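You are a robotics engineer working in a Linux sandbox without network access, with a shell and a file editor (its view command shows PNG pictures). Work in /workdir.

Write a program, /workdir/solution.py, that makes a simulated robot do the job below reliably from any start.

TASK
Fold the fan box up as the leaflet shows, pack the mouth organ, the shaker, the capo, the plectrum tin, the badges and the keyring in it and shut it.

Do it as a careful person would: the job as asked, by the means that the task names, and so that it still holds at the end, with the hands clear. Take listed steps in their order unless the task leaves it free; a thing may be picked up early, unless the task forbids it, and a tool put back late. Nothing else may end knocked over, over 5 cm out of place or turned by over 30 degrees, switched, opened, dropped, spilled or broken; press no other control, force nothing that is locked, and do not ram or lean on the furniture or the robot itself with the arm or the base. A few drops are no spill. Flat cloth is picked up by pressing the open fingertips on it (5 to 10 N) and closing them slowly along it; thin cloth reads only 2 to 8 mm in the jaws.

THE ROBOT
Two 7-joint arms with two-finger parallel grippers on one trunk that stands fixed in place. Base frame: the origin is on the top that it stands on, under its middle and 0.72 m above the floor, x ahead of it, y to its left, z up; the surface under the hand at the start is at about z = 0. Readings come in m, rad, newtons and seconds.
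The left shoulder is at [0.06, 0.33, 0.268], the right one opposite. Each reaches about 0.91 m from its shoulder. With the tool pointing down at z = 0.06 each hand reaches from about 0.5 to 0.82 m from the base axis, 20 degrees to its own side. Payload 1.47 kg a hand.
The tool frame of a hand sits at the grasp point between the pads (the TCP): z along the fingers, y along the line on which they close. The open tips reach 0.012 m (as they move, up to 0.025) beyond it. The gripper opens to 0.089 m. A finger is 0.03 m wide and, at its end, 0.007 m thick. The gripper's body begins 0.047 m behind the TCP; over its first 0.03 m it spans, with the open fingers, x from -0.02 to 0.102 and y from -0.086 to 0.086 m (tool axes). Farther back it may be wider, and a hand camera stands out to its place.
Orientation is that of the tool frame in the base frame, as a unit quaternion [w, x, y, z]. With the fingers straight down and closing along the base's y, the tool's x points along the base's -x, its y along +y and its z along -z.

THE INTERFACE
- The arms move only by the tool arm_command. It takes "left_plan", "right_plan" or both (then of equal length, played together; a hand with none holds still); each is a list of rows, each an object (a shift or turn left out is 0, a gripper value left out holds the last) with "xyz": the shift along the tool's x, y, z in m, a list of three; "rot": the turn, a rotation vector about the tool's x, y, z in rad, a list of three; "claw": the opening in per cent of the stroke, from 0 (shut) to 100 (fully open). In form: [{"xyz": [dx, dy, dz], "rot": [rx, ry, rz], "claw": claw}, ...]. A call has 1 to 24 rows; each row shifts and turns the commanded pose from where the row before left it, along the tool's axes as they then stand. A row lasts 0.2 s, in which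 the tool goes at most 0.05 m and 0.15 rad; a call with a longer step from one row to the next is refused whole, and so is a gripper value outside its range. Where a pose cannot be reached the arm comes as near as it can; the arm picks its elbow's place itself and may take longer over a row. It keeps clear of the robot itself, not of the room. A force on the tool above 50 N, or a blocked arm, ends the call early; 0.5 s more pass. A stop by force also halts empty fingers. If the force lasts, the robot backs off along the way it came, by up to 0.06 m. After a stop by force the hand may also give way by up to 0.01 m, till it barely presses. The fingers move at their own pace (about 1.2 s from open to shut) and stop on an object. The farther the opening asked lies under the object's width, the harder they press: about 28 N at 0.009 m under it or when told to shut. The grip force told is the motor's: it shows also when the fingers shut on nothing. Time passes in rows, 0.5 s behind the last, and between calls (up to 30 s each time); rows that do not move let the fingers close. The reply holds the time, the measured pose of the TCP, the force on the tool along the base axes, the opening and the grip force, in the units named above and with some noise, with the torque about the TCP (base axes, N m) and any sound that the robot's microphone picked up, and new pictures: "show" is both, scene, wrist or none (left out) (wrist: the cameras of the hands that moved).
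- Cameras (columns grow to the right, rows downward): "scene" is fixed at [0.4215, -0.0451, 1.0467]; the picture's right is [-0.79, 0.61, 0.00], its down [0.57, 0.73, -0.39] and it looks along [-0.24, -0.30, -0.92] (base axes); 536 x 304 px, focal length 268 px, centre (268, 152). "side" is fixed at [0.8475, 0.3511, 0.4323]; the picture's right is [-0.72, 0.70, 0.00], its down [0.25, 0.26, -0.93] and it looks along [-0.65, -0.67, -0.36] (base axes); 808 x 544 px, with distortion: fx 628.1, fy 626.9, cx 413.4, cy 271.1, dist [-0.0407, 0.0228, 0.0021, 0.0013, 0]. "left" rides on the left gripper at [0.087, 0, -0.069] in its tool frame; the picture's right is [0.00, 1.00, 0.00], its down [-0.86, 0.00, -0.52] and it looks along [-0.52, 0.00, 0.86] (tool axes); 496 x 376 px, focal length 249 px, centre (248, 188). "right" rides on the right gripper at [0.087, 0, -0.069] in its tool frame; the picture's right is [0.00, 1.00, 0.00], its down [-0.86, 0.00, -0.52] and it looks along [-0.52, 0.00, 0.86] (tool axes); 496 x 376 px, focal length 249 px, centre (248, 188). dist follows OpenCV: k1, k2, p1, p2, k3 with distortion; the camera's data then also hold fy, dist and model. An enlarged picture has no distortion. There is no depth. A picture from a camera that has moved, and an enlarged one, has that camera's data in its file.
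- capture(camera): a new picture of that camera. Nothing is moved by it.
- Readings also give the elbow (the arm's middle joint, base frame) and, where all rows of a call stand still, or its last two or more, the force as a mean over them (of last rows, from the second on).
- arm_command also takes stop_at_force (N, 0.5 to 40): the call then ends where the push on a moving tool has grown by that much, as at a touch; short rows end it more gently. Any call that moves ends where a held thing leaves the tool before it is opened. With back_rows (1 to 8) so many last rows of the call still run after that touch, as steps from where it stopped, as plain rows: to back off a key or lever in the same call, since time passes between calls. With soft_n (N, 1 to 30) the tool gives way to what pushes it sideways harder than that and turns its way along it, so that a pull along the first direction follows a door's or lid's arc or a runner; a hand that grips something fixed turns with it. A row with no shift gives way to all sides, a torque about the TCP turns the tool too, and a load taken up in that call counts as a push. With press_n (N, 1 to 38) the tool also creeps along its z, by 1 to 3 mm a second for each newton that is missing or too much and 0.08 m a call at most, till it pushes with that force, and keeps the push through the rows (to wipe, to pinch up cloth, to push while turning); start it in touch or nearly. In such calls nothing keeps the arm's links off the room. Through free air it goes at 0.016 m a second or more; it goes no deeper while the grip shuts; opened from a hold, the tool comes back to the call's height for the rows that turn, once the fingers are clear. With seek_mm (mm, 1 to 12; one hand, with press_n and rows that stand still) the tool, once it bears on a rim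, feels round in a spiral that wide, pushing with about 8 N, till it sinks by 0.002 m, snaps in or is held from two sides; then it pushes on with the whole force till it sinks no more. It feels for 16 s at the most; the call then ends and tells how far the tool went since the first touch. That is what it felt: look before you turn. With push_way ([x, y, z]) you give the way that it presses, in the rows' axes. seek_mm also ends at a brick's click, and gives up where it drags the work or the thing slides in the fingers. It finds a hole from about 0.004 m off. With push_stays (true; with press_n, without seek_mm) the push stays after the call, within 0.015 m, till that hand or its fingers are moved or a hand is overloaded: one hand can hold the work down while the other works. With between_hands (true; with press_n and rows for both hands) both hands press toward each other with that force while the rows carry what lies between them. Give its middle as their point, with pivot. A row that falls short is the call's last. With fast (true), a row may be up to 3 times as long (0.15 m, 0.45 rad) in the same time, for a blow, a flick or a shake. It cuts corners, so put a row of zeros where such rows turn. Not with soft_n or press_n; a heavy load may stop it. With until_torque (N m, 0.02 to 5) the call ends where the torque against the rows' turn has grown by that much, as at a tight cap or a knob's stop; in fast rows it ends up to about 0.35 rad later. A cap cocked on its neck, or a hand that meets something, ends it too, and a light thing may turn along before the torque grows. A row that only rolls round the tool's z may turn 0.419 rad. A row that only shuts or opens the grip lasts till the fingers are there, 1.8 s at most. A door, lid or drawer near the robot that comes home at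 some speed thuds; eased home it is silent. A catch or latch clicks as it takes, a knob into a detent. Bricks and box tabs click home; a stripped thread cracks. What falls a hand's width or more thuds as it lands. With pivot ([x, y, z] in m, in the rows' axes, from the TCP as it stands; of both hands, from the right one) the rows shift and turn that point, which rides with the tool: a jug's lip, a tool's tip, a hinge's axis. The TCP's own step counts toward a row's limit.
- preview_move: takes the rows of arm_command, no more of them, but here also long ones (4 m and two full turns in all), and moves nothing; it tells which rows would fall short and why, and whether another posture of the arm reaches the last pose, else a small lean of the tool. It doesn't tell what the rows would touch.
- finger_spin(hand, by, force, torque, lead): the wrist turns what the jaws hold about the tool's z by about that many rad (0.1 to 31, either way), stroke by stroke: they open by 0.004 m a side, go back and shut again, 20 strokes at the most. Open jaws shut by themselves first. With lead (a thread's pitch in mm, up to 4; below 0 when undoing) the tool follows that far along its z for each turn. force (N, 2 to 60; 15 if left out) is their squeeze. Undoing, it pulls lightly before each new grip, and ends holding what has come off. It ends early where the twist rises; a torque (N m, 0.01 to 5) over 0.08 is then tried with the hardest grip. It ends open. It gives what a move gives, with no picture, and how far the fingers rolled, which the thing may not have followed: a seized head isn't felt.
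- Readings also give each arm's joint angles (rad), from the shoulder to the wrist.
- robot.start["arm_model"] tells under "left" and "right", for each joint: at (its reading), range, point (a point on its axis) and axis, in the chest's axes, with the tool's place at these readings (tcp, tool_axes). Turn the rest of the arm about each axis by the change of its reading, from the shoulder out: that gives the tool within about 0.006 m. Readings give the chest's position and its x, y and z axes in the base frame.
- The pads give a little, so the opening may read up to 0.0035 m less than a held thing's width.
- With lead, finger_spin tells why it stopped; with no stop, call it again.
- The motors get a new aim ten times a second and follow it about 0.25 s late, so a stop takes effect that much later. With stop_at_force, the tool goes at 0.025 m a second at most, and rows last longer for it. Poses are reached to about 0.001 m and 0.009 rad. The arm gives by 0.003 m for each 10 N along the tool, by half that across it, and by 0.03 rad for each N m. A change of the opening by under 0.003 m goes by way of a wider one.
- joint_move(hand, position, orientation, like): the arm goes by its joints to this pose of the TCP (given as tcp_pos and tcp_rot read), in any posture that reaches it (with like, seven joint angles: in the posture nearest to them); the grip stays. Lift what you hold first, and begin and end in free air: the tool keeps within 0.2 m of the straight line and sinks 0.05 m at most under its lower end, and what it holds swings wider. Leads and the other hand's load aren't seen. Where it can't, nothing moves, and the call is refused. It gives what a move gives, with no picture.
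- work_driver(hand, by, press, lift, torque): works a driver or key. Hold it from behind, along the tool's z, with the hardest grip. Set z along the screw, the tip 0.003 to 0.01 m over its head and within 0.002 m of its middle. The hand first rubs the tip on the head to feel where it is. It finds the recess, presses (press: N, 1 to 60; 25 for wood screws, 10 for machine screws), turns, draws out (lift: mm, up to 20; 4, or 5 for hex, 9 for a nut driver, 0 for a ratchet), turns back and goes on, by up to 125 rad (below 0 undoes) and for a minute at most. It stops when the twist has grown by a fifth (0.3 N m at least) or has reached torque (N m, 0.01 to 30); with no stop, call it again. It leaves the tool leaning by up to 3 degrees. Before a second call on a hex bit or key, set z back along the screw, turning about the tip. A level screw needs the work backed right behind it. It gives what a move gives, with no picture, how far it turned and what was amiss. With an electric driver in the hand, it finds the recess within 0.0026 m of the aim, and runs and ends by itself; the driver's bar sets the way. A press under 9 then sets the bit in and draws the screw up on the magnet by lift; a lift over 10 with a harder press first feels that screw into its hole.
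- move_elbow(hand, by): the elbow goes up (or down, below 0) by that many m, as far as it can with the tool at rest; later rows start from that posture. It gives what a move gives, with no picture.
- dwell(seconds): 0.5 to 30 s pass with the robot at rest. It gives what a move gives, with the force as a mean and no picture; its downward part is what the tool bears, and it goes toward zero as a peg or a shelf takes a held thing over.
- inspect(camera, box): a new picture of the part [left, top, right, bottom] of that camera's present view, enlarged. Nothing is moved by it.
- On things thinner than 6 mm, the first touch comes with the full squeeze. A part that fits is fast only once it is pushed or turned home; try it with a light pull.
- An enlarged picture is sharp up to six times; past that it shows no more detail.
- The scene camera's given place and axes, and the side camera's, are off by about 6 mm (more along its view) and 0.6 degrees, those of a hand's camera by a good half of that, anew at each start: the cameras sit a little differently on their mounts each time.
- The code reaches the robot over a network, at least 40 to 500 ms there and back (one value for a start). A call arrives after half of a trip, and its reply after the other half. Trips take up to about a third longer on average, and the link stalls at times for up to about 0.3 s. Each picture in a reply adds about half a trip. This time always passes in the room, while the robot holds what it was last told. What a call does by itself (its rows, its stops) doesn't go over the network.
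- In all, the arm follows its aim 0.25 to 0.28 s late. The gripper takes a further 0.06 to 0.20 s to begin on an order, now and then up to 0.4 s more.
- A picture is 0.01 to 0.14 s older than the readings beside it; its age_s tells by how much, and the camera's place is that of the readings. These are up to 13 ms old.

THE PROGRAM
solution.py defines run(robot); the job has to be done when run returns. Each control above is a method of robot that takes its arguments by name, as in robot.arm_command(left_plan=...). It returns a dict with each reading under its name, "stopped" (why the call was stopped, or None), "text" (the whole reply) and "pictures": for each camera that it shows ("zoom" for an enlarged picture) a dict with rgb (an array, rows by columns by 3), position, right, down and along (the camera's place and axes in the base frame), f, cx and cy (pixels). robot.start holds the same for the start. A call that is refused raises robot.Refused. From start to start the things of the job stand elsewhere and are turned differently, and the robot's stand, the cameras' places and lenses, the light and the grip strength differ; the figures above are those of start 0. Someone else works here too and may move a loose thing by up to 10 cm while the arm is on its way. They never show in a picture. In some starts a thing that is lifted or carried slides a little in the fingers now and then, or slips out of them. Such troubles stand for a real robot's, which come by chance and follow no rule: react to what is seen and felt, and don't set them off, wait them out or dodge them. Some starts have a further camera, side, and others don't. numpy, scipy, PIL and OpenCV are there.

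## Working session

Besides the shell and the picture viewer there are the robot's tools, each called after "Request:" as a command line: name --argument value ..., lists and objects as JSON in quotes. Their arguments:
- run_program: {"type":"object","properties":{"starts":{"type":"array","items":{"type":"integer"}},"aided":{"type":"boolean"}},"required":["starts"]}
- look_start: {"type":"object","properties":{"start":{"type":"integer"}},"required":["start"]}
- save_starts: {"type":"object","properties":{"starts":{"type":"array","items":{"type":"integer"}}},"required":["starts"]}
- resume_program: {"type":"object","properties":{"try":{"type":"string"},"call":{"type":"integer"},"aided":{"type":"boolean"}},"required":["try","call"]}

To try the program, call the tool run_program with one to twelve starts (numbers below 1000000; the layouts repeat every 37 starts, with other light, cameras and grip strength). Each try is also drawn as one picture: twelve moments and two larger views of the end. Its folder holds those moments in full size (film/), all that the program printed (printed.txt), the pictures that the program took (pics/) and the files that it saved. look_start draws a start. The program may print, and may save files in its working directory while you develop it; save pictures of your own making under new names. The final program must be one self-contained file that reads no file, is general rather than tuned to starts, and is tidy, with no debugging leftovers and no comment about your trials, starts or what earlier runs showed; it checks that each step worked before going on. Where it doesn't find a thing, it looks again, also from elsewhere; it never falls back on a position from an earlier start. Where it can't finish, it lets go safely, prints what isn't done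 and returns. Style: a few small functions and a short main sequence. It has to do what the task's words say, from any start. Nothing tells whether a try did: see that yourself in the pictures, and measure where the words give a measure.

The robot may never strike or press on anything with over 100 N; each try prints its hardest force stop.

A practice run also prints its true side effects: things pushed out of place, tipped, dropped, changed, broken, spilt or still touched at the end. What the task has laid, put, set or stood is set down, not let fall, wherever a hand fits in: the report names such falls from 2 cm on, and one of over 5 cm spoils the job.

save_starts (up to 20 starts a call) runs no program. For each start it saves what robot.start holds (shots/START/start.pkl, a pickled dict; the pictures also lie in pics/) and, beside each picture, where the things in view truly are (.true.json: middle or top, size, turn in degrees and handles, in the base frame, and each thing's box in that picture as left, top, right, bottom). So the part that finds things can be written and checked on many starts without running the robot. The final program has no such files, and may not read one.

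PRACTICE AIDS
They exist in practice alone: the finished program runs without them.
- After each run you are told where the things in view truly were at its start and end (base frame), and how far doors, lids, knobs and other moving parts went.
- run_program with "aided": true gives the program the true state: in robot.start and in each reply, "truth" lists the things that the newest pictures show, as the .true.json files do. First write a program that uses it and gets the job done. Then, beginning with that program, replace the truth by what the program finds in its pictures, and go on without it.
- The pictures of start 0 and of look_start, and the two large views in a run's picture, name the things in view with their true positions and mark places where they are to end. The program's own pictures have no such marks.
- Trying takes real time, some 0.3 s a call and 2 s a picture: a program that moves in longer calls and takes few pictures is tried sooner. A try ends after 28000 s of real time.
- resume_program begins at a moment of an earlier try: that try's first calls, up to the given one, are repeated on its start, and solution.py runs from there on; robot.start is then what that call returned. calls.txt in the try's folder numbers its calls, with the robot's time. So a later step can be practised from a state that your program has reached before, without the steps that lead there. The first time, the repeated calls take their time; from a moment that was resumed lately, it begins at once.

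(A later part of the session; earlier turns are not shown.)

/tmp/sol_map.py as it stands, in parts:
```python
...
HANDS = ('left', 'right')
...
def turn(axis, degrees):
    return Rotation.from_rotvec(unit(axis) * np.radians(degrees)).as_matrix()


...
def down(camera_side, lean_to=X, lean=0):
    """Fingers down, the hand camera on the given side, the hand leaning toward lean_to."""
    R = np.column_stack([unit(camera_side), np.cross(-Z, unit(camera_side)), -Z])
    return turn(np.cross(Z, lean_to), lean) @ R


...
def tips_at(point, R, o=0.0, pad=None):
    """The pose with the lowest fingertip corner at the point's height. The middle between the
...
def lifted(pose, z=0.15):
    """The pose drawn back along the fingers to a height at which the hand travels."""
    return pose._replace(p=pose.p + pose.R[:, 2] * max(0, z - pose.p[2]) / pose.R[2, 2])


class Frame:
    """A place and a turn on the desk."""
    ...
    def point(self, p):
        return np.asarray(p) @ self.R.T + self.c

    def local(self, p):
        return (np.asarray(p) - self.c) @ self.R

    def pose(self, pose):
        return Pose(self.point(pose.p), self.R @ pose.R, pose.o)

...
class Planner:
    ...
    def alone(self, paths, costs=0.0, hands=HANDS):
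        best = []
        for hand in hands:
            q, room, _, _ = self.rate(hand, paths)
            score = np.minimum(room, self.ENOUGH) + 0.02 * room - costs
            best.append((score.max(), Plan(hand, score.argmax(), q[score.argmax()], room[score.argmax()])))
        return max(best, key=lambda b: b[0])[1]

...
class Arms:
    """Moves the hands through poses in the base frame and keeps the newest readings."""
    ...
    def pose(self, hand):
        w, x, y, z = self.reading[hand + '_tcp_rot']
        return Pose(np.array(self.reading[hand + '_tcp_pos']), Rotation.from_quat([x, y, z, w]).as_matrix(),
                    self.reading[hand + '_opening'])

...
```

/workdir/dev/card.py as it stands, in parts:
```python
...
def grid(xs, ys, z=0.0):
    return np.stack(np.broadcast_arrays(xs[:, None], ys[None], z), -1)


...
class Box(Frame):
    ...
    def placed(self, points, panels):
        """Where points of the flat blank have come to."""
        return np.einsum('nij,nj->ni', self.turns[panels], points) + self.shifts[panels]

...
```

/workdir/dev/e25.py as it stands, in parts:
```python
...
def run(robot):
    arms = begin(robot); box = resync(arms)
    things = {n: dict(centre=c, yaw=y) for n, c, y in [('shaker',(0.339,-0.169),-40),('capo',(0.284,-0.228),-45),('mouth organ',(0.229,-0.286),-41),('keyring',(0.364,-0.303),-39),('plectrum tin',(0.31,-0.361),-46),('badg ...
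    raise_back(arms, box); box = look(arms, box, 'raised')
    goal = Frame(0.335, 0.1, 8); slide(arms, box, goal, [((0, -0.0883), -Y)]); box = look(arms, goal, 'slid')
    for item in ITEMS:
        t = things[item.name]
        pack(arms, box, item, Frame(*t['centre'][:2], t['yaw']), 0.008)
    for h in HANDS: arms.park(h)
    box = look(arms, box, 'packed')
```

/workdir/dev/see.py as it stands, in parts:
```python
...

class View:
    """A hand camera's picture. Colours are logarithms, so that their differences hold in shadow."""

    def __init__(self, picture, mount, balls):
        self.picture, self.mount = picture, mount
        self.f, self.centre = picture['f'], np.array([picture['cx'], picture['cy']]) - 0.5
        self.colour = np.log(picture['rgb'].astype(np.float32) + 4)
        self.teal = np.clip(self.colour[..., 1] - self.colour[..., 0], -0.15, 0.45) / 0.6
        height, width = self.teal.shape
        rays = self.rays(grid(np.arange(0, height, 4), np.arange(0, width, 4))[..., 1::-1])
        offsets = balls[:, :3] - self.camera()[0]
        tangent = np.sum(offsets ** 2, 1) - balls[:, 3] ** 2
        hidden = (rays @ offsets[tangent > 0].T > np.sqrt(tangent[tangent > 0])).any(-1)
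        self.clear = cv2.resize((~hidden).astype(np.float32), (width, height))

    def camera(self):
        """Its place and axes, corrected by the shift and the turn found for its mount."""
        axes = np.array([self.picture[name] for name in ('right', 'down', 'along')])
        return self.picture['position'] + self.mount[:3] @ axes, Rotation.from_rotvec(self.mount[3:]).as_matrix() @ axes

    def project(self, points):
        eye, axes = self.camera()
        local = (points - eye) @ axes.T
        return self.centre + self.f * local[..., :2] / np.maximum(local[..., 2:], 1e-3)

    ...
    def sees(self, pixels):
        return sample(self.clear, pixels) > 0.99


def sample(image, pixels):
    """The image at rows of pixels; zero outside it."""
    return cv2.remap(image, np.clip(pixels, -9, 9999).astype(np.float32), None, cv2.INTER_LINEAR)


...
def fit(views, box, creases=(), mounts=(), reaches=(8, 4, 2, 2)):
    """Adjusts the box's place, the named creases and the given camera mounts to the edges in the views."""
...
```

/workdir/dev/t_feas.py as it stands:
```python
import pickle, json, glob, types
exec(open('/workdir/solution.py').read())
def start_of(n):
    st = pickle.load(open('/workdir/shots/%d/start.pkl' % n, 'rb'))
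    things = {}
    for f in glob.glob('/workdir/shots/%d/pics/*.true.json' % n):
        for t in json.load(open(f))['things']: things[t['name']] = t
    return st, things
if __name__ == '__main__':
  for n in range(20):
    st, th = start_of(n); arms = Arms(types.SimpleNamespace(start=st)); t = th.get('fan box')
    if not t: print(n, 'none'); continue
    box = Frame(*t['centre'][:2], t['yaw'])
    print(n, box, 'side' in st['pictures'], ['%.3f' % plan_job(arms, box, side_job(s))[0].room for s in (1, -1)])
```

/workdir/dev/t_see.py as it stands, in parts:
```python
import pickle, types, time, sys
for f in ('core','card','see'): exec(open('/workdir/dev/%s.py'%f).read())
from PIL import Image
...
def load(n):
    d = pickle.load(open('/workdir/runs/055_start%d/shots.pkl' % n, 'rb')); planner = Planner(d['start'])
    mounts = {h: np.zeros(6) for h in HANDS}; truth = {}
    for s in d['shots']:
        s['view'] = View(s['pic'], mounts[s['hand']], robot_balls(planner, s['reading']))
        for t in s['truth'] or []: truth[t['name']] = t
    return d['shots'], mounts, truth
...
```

View /tmp/b.png

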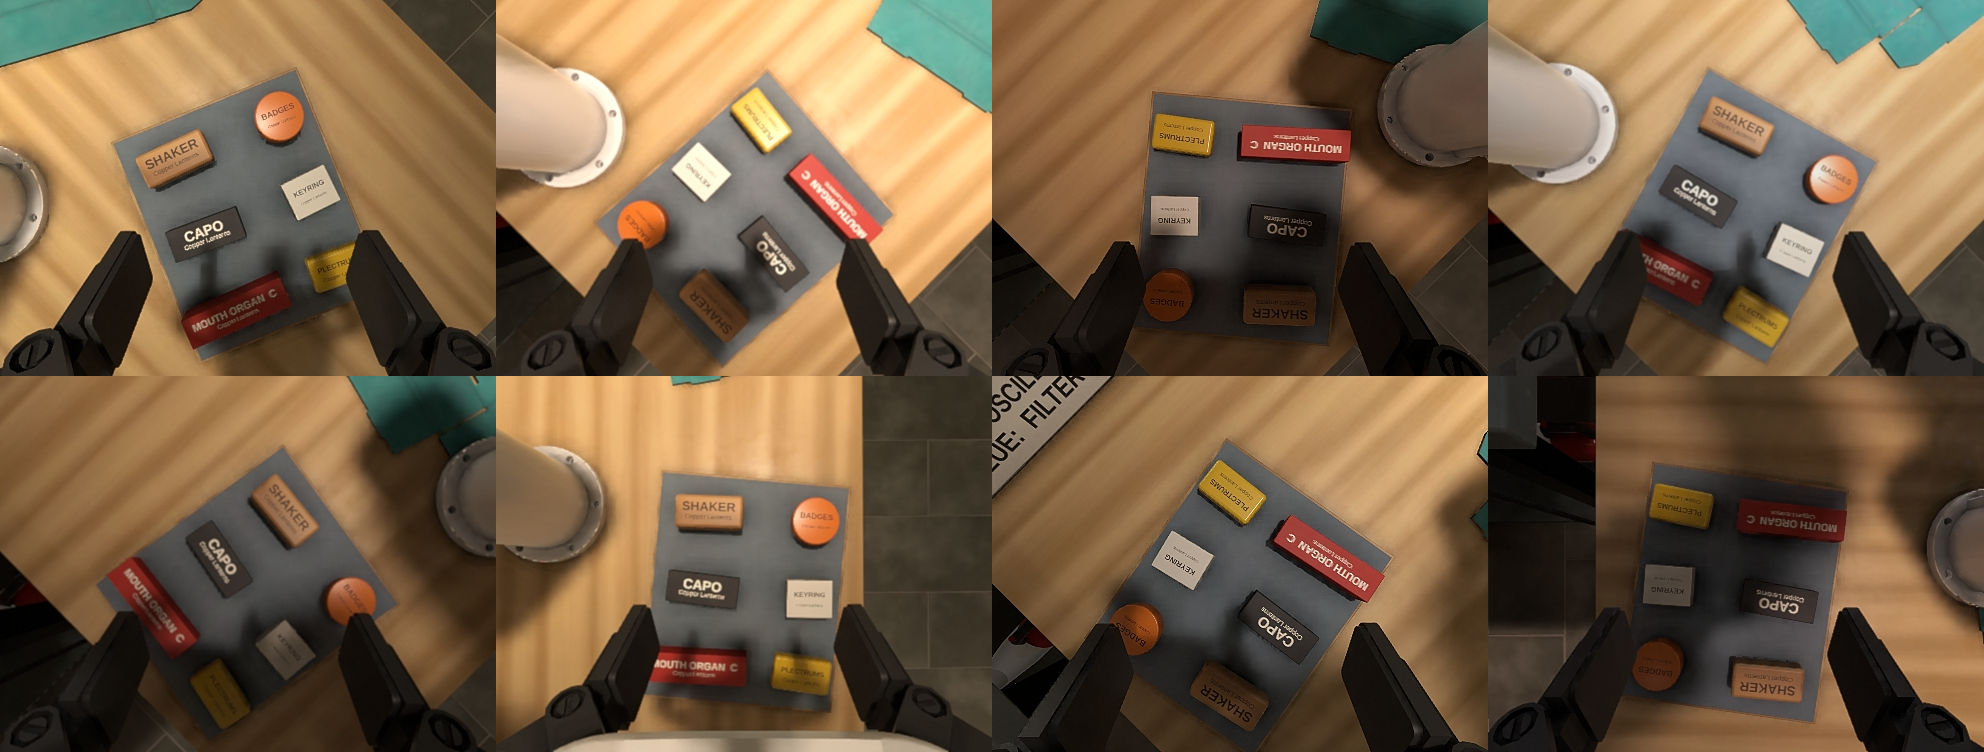

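```bash
cd /workdir; cat > dev/desk.py <<'E'


# ---------------------------------------------------------------- seeing the desk and the things on it

WOOD, GREY = np.array([0.27, -0.43]), np.array([0.06, -0.08])
Item = namedtuple('Item', 'name size corner chroma slot')
ITEMS = [Item('shaker', (0.07, 0.034, 0.02), 0.005, (0.39, -0.45), (0.0, -0.037, 90)),
         Item('capo', (0.074, 0.032, 0.017), 0.001, (0.13, -0.14), (-0.004, 0.043, 90)),
         Item('mouth organ', (0.104, 0.03, 0.022), 0.001, (0.9, -0.22), (-0.055, 0.03, 90)),
         Item('keyring', (0.046, 0.038, 0.019), 0.001, (0.11, -0.14), (-0.052, -0.052, 90)),
         Item('plectrum tin', (0.06, 0.035, 0.016), 0.005, (0.27, -1.05), (0.052, -0.038, 0)),
         Item('badges', (0.048, 0.048, 0.018), 0.024, (0.62, -0.62), (0.05, 0.03, 0))]
BOARD = np.array([0.21, 0.25, 0.008])


def chroma(colour):
    return colour[..., ::2] - colour[..., 1:2]


def colour_cast(views, box):
    """How the wood round the flat blank looks to a camera, against how it looks in plain light."""
    ring = box.placed(EDGES + 0.02 * NORMALS, EDGE_PANEL)[None]
    return np.median(np.vstack([chroma(sample(view.colour, pixels))[view.sees(pixels) & (sample(view.teal, pixels) < 0)]
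                                for view in views for pixels in [view.project(ring)]]), 0) - WOOD


def edge_turns(image):
    """For each pixel, the way its edge runs, as cosine and sine of twice the angle; weak edges count less."""
    dx, dy = (np.atleast_3d(cv2.Sobel(image, cv2.CV_32F, *order)) / 8 for order in ((1, 0), (0, 1)))
    return np.stack([(dx * dx - dy * dy).sum(2), (2 * dx * dy).sum(2)], 2) / ((dx * dx + dy * dy).sum(2, keepdims=True) + 0.005)


def find_item(view, item, near, reach, bottom):
    """Where the item's outline and colour fit the view best, within reach of the point near, and how well."""
    cell, length, width = 0.0015, *item.size[:2]
    inner = np.arange(-(k := int(np.hypot(length, width) / 2 / cell) + 3), k + 1) * cell
    outer = np.arange(-k - int(reach / cell), k + int(reach / cell) + 1) * cell
    points = grid(near[0] + outer, near[1] + outer, bottom + item.size[2])
    pixels = view.project(points)
    colour, tint = sample(view.colour, pixels), item.chroma - GREY
    seen = chroma(cv2.blur(colour, (2, 2))) - view.lens.cast - GREY
    off = seen - np.clip(seen @ tint / (tint @ tint), 0.6, 1.4)[..., None] * tint
    picture = np.dstack([edge_turns(colour), np.exp(-np.sum(off ** 2, 2) / (0.015 + 0.03 * tint @ tint))]) * view.sees(pixels)[..., None]
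    best = []
    for yaw in range(0, 180 if length > width else 1, 3):
        corner = abs(grid(inner, inner) @ turn(Z, yaw))[..., :2] - (length / 2 - item.corner, width / 2 - item.corner)
        depth = item.corner - np.linalg.norm(corner.clip(0), axis=2) - corner.max(2).clip(None, 0)
        rim = edge_turns(depth.astype(np.float32) / cell) * np.exp(-(depth / 0.001) ** 2)[..., None]
        face = (depth > 0.002) & (depth < 0.007)
        edges, tints = (cv2.matchTemplate(a.astype(np.float32), b.astype(np.float32), cv2.TM_CCORR) for a, b in
                        ((picture[..., :2], rim / np.linalg.norm(rim, axis=2).sum()), (picture[..., 2], face / face.sum())))
        score = edges * (0.3 + 0.7 * tints)
        i, j = np.unravel_index(score.argmax(), score.shape)
        best.append((score[i, j], Frame(*points[i + k, j + k, :2], yaw)))
    return max(best, key=lambda b: b[0])
E
python3 - <<'E'
s=open('/workdir/dev/see.py').read()
s=s.replace('''class View:''','''Lens = namedtuple('Lens', 'mount cast')


class View:''').replace("picture, mount, balls","picture, lens, balls").replace("self.picture, self.mount = picture, mount","self.picture, self.lens = picture, lens").replace("self.mount[","self.lens.mount[")
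s=s.replace("""        self.clear = cv2""","""        hidden[-5:] = True
        self.clear = cv2""")
open('/workdir/dev/see.py','w').write(s)
s=open('/workdir/dev/t_see.py').read()
s=s.replace("('core','card','see')","('core','card','see','desk')").replace("mounts[s['hand']], robot","lenses[s['hand']], robot").replace("truth = {}","truth = {}; lenses = {h: Lens(mounts[h], np.zeros(2)) for h in HANDS}")
open('/workdir/dev/t_see.py','w').write(s)
E
cat > /tmp/i.py <<'E'
exec(open('/workdir/dev/t_see.py').read().split("if __name__")[0])
for n in (0, 2, 4, 8, 10, 11, 15, 18):
    shots, mounts, truth = load(n); t = truth['fan box']; views=[s['view'] for s in shots]
    box = fit(views[:-1], Box(*t['centre'][:2], t['yaw']), mounts=list(mounts.values()), reaches=(12, 6, 3, 2))
    s=[s for s in shots if s['tag']=='board'][0]; v=s['view']
    v.lens.cast[:]=colour_cast([x['view'] for x in shots if x['hand']==s['hand']],box)
    out=[]; t0=time.time(); B=truth['gift board']['centre']
    for it in ITEMS:
        t=truth[it.name]; sc,f=find_item(v,it,B,0.2,0.008)
        clear=v.clear.copy(); P=v.project(Frame(*t['centre'][:2],t['yaw']).point(np.array([[1,1,0],[1,-1,0],[-1,-1,0],[-1,1,0]])*(np.array(it.size)/2+0.004)+[0,0,0.028]))
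        vis=v.sees(P[None]).sum()
        cv2.fillConvexPoly(v.clear,P.astype(np.int32),0); s2,_=find_item(v,it,B,0.2,0.008); v.clear=clear
        e=Frame(*t['centre'][:2],t['yaw']).local(f.c)*1000
        out.append('%s v%d %.2f/%.2f (%.0f %.0f %.0f)'%(it.name[:4],vis,sc,s2,e[0],e[1],(f.yaw-t['yaw']+90)%180-90))
    print(n,' | '.join(out),'%.1f'%((time.time()-t0)/12))
E
OMP_NUM_THREADS=1 python3 /tmp/i.py
```

```text
0 shak v4 0.85/0.30 (1 -1 -1) | capo v3 0.70/0.27 (0 0 1) | mout v3 0.71/0.18 (1 -1 0) | keyr v4 0.97/0.32 (0 -0 1) | plec v3 0.28/0.28 (-116 154 8) | badg v4 0.79/0.26 (0 0 23) 1.6
2 shak v4 0.79/0.37 (0 -1 1) | capo v3 0.61/0.35 (0 -1 0) | mout v3 0.68/0.14 (1 -1 -1) | keyr v4 0.84/0.37 (-1 -1 0) | plec v4 0.69/0.26 (-1 -1 1) | badg v3 0.36/0.33 (-0 -5 4) 1.6
4 shak v3 0.79/0.35 (1 0 -1) | capo v3 0.54/0.29 (1 2 1) | mout v4 0.79/0.16 (1 0 0) | keyr v3 0.92/0.38 (1 0 -2) | plec v4 0.88/0.30 (0 0 -1) | badg v2 0.32/0.32 (-97 -2 -40) 1.5
8 shak v4 0.86/0.35 (-0 -1 -1) | capo v4 0.74/0.32 (-2 -0 1) | mout v3 0.25/0.17 (-0 4 -6) | keyr v3 0.77/0.37 (-2 -1 1) | plec v3 0.82/0.28 (-4 1 -1) | badg v4 0.73/0.22 (-3 -1 -16) 1.6
10 shak v4 0.84/0.44 (0 -0 -1) | capo v4 0.74/0.36 (-0 0 1) | mout v3 0.47/0.18 (-1 -0 0) | keyr v3 0.91/0.40 (-1 -0 1) | plec v3 0.86/0.26 (-1 2 -1) | badg v3 0.45/0.20 (-1 0 8) 1.7
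11 shak v4 0.87/0.35 (1 0 -1) | capo v4 0.77/0.33 (1 1 1) | mout v2 0.47/0.18 (1 0 0) | keyr v3 0.95/0.46 (1 0 -2) | plec v3 0.59/0.28 (-0 1 -1) | badg v4 0.75/0.22 (2 -0 5) 1.7
15 shak v3 0.67/0.30 (-0 -0 0) | capo v3 0.53/0.29 (-1 1 -1) | mout v4 0.80/0.14 (-0 0 1) | keyr v4 0.92/0.37 (-1 -1 -1) | plec v4 0.89/0.25 (-2 0 0) | badg v2 0.30/0.30 (-122 -5 -9) 1.8
18 shak v4 0.82/0.41 (0 -1 -1) | capo v3 0.67/0.47 (-1 -2 -2) | mout v4 0.83/0.22 (-1 -1 0) | keyr v4 0.93/0.34 (-1 -1 1) | plec v4 0.88/0.27 (-2 0 -1) | badg v2 0.28/0.28 (-96 -1 -82) 1.8
```

```bash
cd /workdir
sleep 420; cat > /tmp/m.py <<'E'
import pickle, numpy as np
M=pickle.load(open('/tmp/map2.pkl','rb')); print(len(M))
groups=dict(sR=['sR'],sL=['sL'],ears=['eFR','eFL','eBR','eBL'],front=['front','curl','lock'],wings=['wR','wL'],flap=['flap'],back=['back'],shut=['shut'])
xs=sorted({k[0] for k in M}); ys=sorted({k[1] for k in M}); yaws=list(range(-90,91,15))
for g,js in groups.items():
    print(g,'  rows y, blocks x=',xs,' chars yaw -90..90')
    for y in ys[::-1]:
        print('%5.1f'%y,' | '.join(''.join((lambda r:'#' if r>0.033 else '+' if r>0.02 else '-' if r>0.005 else '.')(min(M[x,y,a][j] for j in js)) if (x,y,a) in M else ' ' for a in yaws) for x in xs))
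E
python3 /tmp/m.py
```

```text
390
sR   rows y, blocks x= [0.2, 0.25, 0.3, 0.35, 0.4]  chars yaw -90..90
  0.3 +------.---++ | ##++--++-++++ | ###++++#++### | ############# | #############
  0.2 -+---------+- | #+-++-++++#++ | ###++#++###++ | ####+###+#### | #############
  0.1 +---+---+++++ | +###+-+++++++ | ###+##++####+ | ############# | #############
  0.0 +++--+-+--+++ | +#+##+++##+#+ | #####+++##### | ######+###### | #############
 -0.1 +++++---+---+ | +++++++-+###+ | +####++###### | ############# | #############
 -0.2 -+---------+- | ++#++++-++-+# | ++###++#++### | ####+###+#### | #############
sL   rows y, blocks x= [0.2, 0.25, 0.3, 0.35, 0.4]  chars yaw -90..90
  0.3 +++-.....-+++ | +###....-##+# | ####+..-+#### | #####.-###### | #############
  0.2 -+.......-++- | +++...---#### | +#++.--###### | ####-++###### | #####++######
  0.1 +-.......-+++ | ++-......###+ | +#+---+-##### | ####+######## | #####+#######
  0.0 ++.........++ | +#+.......+#+ | ###++---++### | ############# | #############
 -0.1 +++-.......-+ | +###......-++ | #####-+---+#+ | ########+#### | #######+#####
 -0.2 -++-.......+- | ####---...+++ | ######--.++#+ | ######++-#### | ######++#####
ears   rows y, blocks x= [0.2, 0.25, 0.3, 0.35, 0.4]  chars yaw -90..90
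  0.3 ............. | ............. | ............. | -...++-..-+#- | #++#####+-###
  0.2 ............. | ............. | ..-+....++-.. | -####+---+##- | #########+###
  0.1 ............. | ............. | +-++#--+++#++ | #+########### | #############
  0.0 -...........- | #.....+.....# | ##+-+###+-+## | ############# | #############
 -0.1 ............. | ............. | ++#+++--#++-+ | ####+######+# | #############
 -0.2 ............. | ............. | ..-++....+-.. | -##+---+####- | ###+#########
front   rows y, blocks x= [0.2, 0.25, 0.3, 0.35, 0.4]  chars yaw -90..90
  0.3 ............. | .....------.. | .....+###-+.. | ...-.###+#... | ....++####...
  0.2 ......-....-. | ......#---..- | ......##-+-.. | .....#####+.. | .-...#####...
  0.1 .......--...- | ......##+---. | ......+##+#.. | .....######.. | .....#####...
  0.0 .......-+--.. | .......+##--. | ......#####-. | .....+####+.. | .....#####...
 -0.1 .......+----- | ......+###+-. | .....++####.. | .....-####... | .....####-...
 -0.2 .........---. | ......+###+-- | .....#####+.. | ....++###+... | ....+####....
wings   rows y, blocks x= [0.2, 0.25, 0.3, 0.35, 0.4]  chars yaw -90..90
  0.3 ###-......... | ###.......... | ##........... | +-........... | -............
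  0.2 +####-....... | #####+-...... | ####++-...... | +##+++-...... | +++..--..-.-.
  0.1 ++###........ | +####........ | +####+....... | +####+.--...- | +#######++-.-
  0.0 +++#......... | ++##+-....... | ++####-...... | +#####+-..... | +######++---.
 -0.1 ++##+-....... | +++#++-...... | ++###++...... | +####+++....- | ++####-+-+..-
 -0.2 +++##-....... | #++##+....-.. | #++++++...... | ++###++-..... | ++###++++....
flap   rows y, blocks x= [0.2, 0.25, 0.3, 0.35, 0.4]  chars yaw -90..90
  0.3 ####+........ | ####+--...... | ###+..--..... | ##-....-++-.. | .......-+++..
  0.2 ######++....- | #######+-..-- | #########.... | #########+... | .+########...
  0.1 ###+#++...+#+ | ########..-+- | ########-..-. | #########.... | .########....
  0.0 ######+..##-. | ######+-.-.-. | #+####+#..... | -+######..... | .########....
 -0.1 #####++.-..-+ | ######+.....- | ######+#..... | ########..... | .-#######....
 -0.2 ######+...++- | ######+-....- | ########..... | #+######-.... | ..#######-...
back   rows y, blocks x= [0.2, 0.25, 0.3, 0.35, 0.4]  chars yaw -90..90
  0.3 +######-..... | +########.... | #########+... | ##########... | ##########...
  0.2 ++####+.....- | +######+..... | ########-.... | #########.... | #########....
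  0.1 ++####-...... | #######...... | #######+..... | ########..... | #########....
  0.0 #+#+##....... | #######...... | #######-..... | ########..... | +#######+.-..
 -0.1 +##++#-...... | ###+###...... | #######+..... | ########-.... | #########+-..
 -0.2 +------.....- | ++++++++-.... | #####+++#.... | #########+... | #####++-+#.-.
shut   rows y, blocks x= [0.2, 0.25, 0.3, 0.35, 0.4]  chars yaw -90..90
  0.3 .......--.... | ....----+-... | ...----+++... | ....--++++-.. | ....---++++..
  0.2 ......-.....- | .....---....- | ...------...- | ...-++--+-... | ...-+++-++...
  0.1 ......-...--- | ...-----...-- | ...-.---...-- | ...-.+--+..-. | ...-+++-+..--
  0.0 ............. | ......--..-.. | .....+--..--. | ..-.-+--..... | ....+++-+.-..
 -0.1 ............- | ......-.....- | .....---....- | ....---+..... | ....+-+-....-
 -0.2 ............- | ......-.....- | .....---....- | ....----..... | ...-+-+-.....
```

```bash
cd /workdir; cat > /tmp/k.py <<'E'
exec(open('/workdir/dev/t_feas.py').read().split("if __name__")[0])
for n in range(20):
    st, th = start_of(n); arms = Arms(types.SimpleNamespace(start=st)); out=[]
    for it in ITEMS:
        t=th.get(it.name)
        if not t: out.append('?'); continue
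        f=Frame(*t['centre'][:2],t['yaw']); w=it.size[1]; r=np.hypot(f.c[0]-0.06,abs(f.c[1])-0.33); res=[]
        for slants,rolls in (((0,),(0,)),((0,-15,15,-30,30),(0,)),((0,-15,15,-30,30),(0,-15,15))):
            P=[f.pose(tips_at(Z*0.012,turn(X,ro)@turn(Y,s)@down(a*X),w+0.024)) for a in (1,-1) for s in slants for ro in rolls]
            res.append(arms.planner.alone([[lifted(p),p] for p in P]).room)
        if res[0]<0.02: out.append('%s r%.2f %.3f %.3f %.3f'%(it.name[:4],r,*res))
    print(n,th.get('gift board',{}).get('centre'),' | '.join(out))
E
python3 /tmp/k.py
```

```text
0 None shak r0.21 -0.031 0.088 0.098 | capo r0.23 -0.006 0.101 0.118
1 [0.276, -0.266, 0.004] keyr r0.16 -0.027 0.067 0.068 | plec r0.17 -0.017 0.079 0.079 | badg r0.19 -0.028 0.067 0.085
2 [0.265, -0.264, 0.004] shak r0.24 0.004 0.115 0.118 | keyr r0.16 -0.026 0.049 0.076 | badg r0.13 -0.054 0.037 0.044
3 [0.282, -0.239, 0.004] shak r0.15 -0.021 0.033 0.062
4 [0.123, 0.56, 0.004] capo r0.20 -0.035 0.070 0.093 | mout r0.16 -0.155 0.055 0.067
5 [0.301, -0.206, 0.004] badg r0.18 -0.008 0.065 0.078
6 [0.317, -0.258, 0.004] mout r0.17 -0.000 0.043 0.069 | plec r0.25 0.011 0.106 0.115
7 [0.353, -0.154, 0.004] 
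8 [0.265, -0.264, 0.004] shak r0.19 0.006 0.086 0.088 | capo r0.17 -0.019 0.063 0.078 | mout r0.19 -0.018 0.069 0.085
9 [0.209, -0.551, 0.004] keyr r0.22 -0.019 0.072 0.100 | plec r0.17 -0.133 0.053 0.071
10 [0.174, 0.591, 0.004] shak r0.23 -0.012 0.078 0.105 | badg r0.19 -0.055 0.016 0.057
11 None shak r0.18 -0.018 0.070 0.077 | capo r0.20 -0.053 0.077 0.091 | mout r0.24 -0.002 0.094 0.118
12 [0.318, -0.248, 0.004] shak r0.20 0.010 0.077 0.092
13 [0.356, -0.215, 0.004] 
14 [0.294, -0.18, 0.004] plec r0.17 0.004 0.044 0.069
15 [0.281, 0.578, 0.004] mout r0.25 0.008 0.110 0.115
16 [0.333, -0.212, 0.004] 
17 [0.344, -0.179, 0.004] 
18 [0.107, -0.6, 0.004] capo r0.23 -0.008 0.101 0.117 | mout r0.22 -0.025 0.095 0.101
19 [0.196, 0.564, 0.004] shak r0.18 -0.095 0.038 0.067 | capo r0.25 0.012 0.080 0.112 | badg r0.25 0.011 0.105 0.115
```

```bash
cd /workdir; grep -h "back\|raised" runs/053_start6/printed.txt | cut -c1-200 | head -30; echo; cut -c1-170 runs/054_start6/printed.txt | tail -52; echo; cut -c1-170 runs/050_start6/printed.txt | tail -32
```

```text
   back l t634 e [0.4 1.3 0.4] F [-0.2  3.1  0.7] o 0.0031
   back [0.282, 0.07] -25.0 bw=5 fw=90 iw=94 l=7 lf=82 rbe=83 rs=90 wt=85
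   back l t636 e [0.1 2.  0.7] F [-0.5  6.4  2.2] o 0.0031
   back [0.282, 0.07] -25.0 bw=9 fw=90 iw=94 l=14 lf=75 rbe=83 rs=90 wt=85
   back l t639 e [-0.1  0.4  1.7] F [-1.3  4.2  2.9] o 0.0026
   back [0.282, 0.07] -25.0 bw=5 fw=90 iw=94 l=33 lf=64 rbe=83 rs=90 wt=85
   back l t641 e [-0.   0.  -0.7] F [-1.  -0.  -0.8] o 0.0026
   back [0.283, 0.07] -25.0 bw=12 fw=90 iw=94 l=32 lf=58 rbe=83 rs=90 wt=85
   back l t643 e [ 1.  -1.5 -0.7] F [-0.6 -2.2 -2.7] o 0.0035
   back [0.283, 0.07] -25.0 bw=23 fw=90 iw=94 l=29 lf=52 rbe=83 rs=90 wt=85
   back l t646 e [ 1.3 -0.6 -1.4] F [-1.1 -1.9 -3.7] o 0.0035
   back [0.283, 0.071] -26.0 bw=36 fw=90 iw=94 l=26 lf=46 rbe=85 rs=89 wt=85
   back l t648 e [ 0.9 -0.9 -1.2] F [-2.4 -0.2 -2.3] o 0.0035
   back [0.283, 0.071] -26.0 bw=50 fw=90 iw=94 l=25 lf=39 rbe=86 rs=89 wt=85
   back l t651 e [ 0.7 -0.4 -2.6] F [-2.7  0.2 -2.4] o 0.0035
   back [0.284, 0.071] -26.0 bw=62 fw=90 iw=94 l=26 lf=34 rbe=88 rs=89 wt=85
   back l t653 e [-0.1 -0.4 -1. ] F [ 0.1  1.1 -4. ] o 0.0035
   back [0.284, 0.071] -26.0 bw=79 fw=90 iw=94 l=21 lf=30 rbe=89 rs=89 wt=85
   raised [0.282, 0.068] -26.0 fw=90 iw=94 lfe=90 llw=102 lf=44 rbe=84 rs=89 wt=85

   a [0.335, 0.1] 8.0 bw=27 llw=102 l=11 lf=44 rbe=84 rlw=101
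  plan right 0 14 room 0.016
   swing l t819 e [ 0.7 -1.7 -0.1] F [-0.5  0.5  0.1] o 0.0
   swing [0.335, 0.1] 8.0 bw=27 lbe=82 llw=102 l=11 lf=44 rbe=84 rlw=101 rs=89
   swing l t823 e [-0.  -0.7 -0.7] F [ 0.2  0.1 -0.5] o 0.0
   swing [0.335, 0.1] 8.0 bw=48 lbe=86 llw=102 l=17 lf=44 rbe=86 rlw=101 rs=89
   swing l t826 e [-0.5 -0.1  0.6] F [-0.7  0.3  0.2] o 0.0
   swing [0.335, 0.1] 8.0 bw=70 lbe=88 llw=102 l=24 lf=44 rbe=88 rlw=101 rs=89
   swing l t829 e [-1.3 -0.1 -0. ] F [ 0.5  0.8 -1.4] o 0.0
   swing [0.335, 0.1] 8.0 bw=90 lbe=90 llw=102 l=27 lf=44 rbe=90 rlw=101 rs=89
   swing l t832 e [ 0.3 -0.3  0.8] F [0.2 1.5 0.6] o 0.0
   swing [0.336, 0.096] 7.0 bw=90 llw=102 l=52 lf=44 rbe=90 rlw=101 rs=89 wt=85
   taken r t841 e [0.  0.  0.8] F [-0.3  0.6  0.9] o 0.0409
   taken [0.336, 0.097] 7.0 bw=90 fw=90 iw=94 llw=102 l=63 lf=51 rlw=101 wt=85
   backed l t845 e [-0.3  0.8 -0.7] F [0.4 0.  0.2] o 0.0
   backed [0.336, 0.097] 7.0 bw=90 fw=90 iw=94 lbe=90 l=63 lf=51 rbe=90 wt=85
   stop l t848 e [-0.2  0.8 -0.7] F [-0.3 -0.4  0.1] o 0.0
   tuck r t848 e [-0.7 -0.5  0.2] F [ 0.4 -0.2  0.7] o 0.04
   tuck [0.336, 0.097] 7.0 bw=87 fw=90 iw=94 lbe=89 l=69 lf=51 rbe=89 wt=85
   stop l t850 e [-0.2  1.  -0.7] F [ 0.1  1.  -0.3] o 0.0
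   tuck r t850 e [-0.4 -0.3  0.8] F [-0.1 -1.3  0.5] o 0.0371
   tuck [0.336, 0.098] 8.0 bw=86 fw=90 iw=94 lbe=89 l=74 lf=60 rbe=89 wt=85
   stop l t852 e [-0.1  1.2 -1.1] F [-0.2  2.3 -0.1] o 0.0
   tuck r t852 e [ 0.1 -1.2 -0.2] F [ 0.6 -3.2  1.4] o 0.0343
   tuck [0.336, 0.099] 8.0 bw=86 fw=90 iw=94 lbe=89 l=77 lf=74 rbe=89 wt=85
   stop l t855 e [ 0.   1.5 -1. ] F [-0.2  3.5 -0.1] o 0.0
   tuck r t855 e [-0.1 -1.9 -0.3] F [-0.3 -3.5  1.4] o 0.0311
   tuck [0.336, 0.1] 8.0 bw=86 fw=90 iw=94 lbe=89 l=78 lf=90 rbe=89 wt=85
   stop l t857 e [-0.   1.3 -1. ] F [-0.2  3.3  0.2] o 0.0
   tuck r t857 e [-0.1 -1.5 -0.6] F [-0.3 -3.2  0.7] o 0.0307
   tuck [0.336, 0.1] 8.0 bw=86 fw=90 iw=94 lbe=89 l=81 lf=92 rbe=89 wt=85
   stop l t860 e [ 0.   0.8 -1. ] F [0.1 2.  0.2] o 0.0
   tuck r t860 e [ 0.4 -0.3  0.2] F [-1.2 -2.2  0.8] o 0.0335
   tuck [0.336, 0.1] 8.0 bw=87 fw=90 iw=94 lbe=89 l=82 lf=92 rbe=89 wt=85
   stop l t862 e [-0.2  0.6 -0.8] F [-0.1  0.1  0. ] o 0.0
   tuck r t862 e [ 0.4  1.  -0.2] F [0.5 1.1 1.3] o 0.0362
   tuck [0.336, 0.099] 8.0 bw=87 fw=89 iw=94 lbe=89 l=84 lf=92 rbe=89 wt=85
   stop l t864 e [-0.2  0.6 -0.8] F [ 0.1 -0.3  0.1] o 0.0
   tuck r t864 e [-0.5  0.2 -1. ] F [-0.1 -0.4  0.6] o 0.0362
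   tuck [0.336, 0.099] 8.0 bw=87 fw=89 iw=94 lbe=89 l=87 lf=91 rbe=89 wt=85
   stop l t866 e [-0.2  0.6 -0.8] F [-0.3 -0.1  0.4] o 0.0
   tuck r t866 e [ 0.4  0.1 -0.8] F [ 0.5 -0.3  1.4] o 0.0362
   tuck [0.336, 0.099] 8.0 bw=88 fw=90 iw=94 lbe=90 l=93 lf=87 rbe=90 wt=85
   up l t868 e [-0.2  0.5 -0.8] F [0.4 0.6 0.5] o 0.0
   up [0.336, 0.099] 8.0 bw=88 fw=90 iw=94 lbe=90 l=93 lf=87 rbe=90 wt=85
   free l t872 e [0.4 1.4 0.4] F [-0.8  0.2 -0.1] o 0.0
   free [0.336, 0.099] 8.0 fw=90 iw=94 llw=101 ls=89 l=93 lf=87 rlw=101 wt=85
   later l t883 e [0.6 1.1 0. ] F [0.1 0.1 0. ] o 0.0
   later [0.336, 0.099] 8.0 fw=90 iw=94 llw=101 ls=89 l=93 lf=87 rlw=101 wt=85

   a [0.342, 0.145] 14.0 fw=90 iw=94 lfe=90 rbe=83 rfe=90 rs=90 wt=85
  slide right 3 room 0.070
   slid [0.29, 0.089] -25.0 fw=90 iw=94 lbe=82 lfe=90 ls=90 rfe=90 rs=90 wt=85
  plan right 17 114 room 0.036
   pre r t453 e [14.8 -1.2  5.7] F [12.8 -2.   2.6] o 0.053
   bent [0.287, 0.09] -25.0 lbe=82 rbe=83 rlw=97
   over r t479 e [-2.6  2.2  7.7] F [-1.7  0.6  6.3] o 0.0
   over [0.287, 0.09] -25.0 lbe=82 rbe=83 rlw=172
   wing [0.287, 0.09] -25.0 lbe=82 rbe=83 rlw=101
  plan left 5 24 room 0.036
   pre l t513 e [-6.3  0.  -1.8] F [-15.2   3.    1. ] o 0.0531
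   bent [0.289, 0.089] -25.0 lbe=82 llw=93 rbe=83 rlw=101
   over l t538 e [2.1 2.7 6.9] F [ 0.9 -4.5 21.9] o 0.0002
   over [0.289, 0.09] -25.0 lbe=82 llw=172 rbe=83 rlw=101
   wing [0.289, 0.09] -25.0 lbe=82 llw=102 rbe=83 rlw=101
  plan left 6 69 room 0.038
   pre l t574 e [2.1 9.6 4.4] F [-2.8 13.5  4.7] o 0.0528
   bent [0.283, 0.078] -25.0 lbe=82 llw=102 lf=87 rbe=83 rlw=101 rs=90
   over l t600 e [3.  1.2 5.4] F [ 0.7 -3.6 13.1] o 0.0
   over [0.283, 0.079] -25.0 lbe=82 llw=102 lf=172 rbe=83 rlw=101 rs=90
   flap [0.283, 0.071] -25.0 lbe=82 llw=102 lf=101 rlw=101
```

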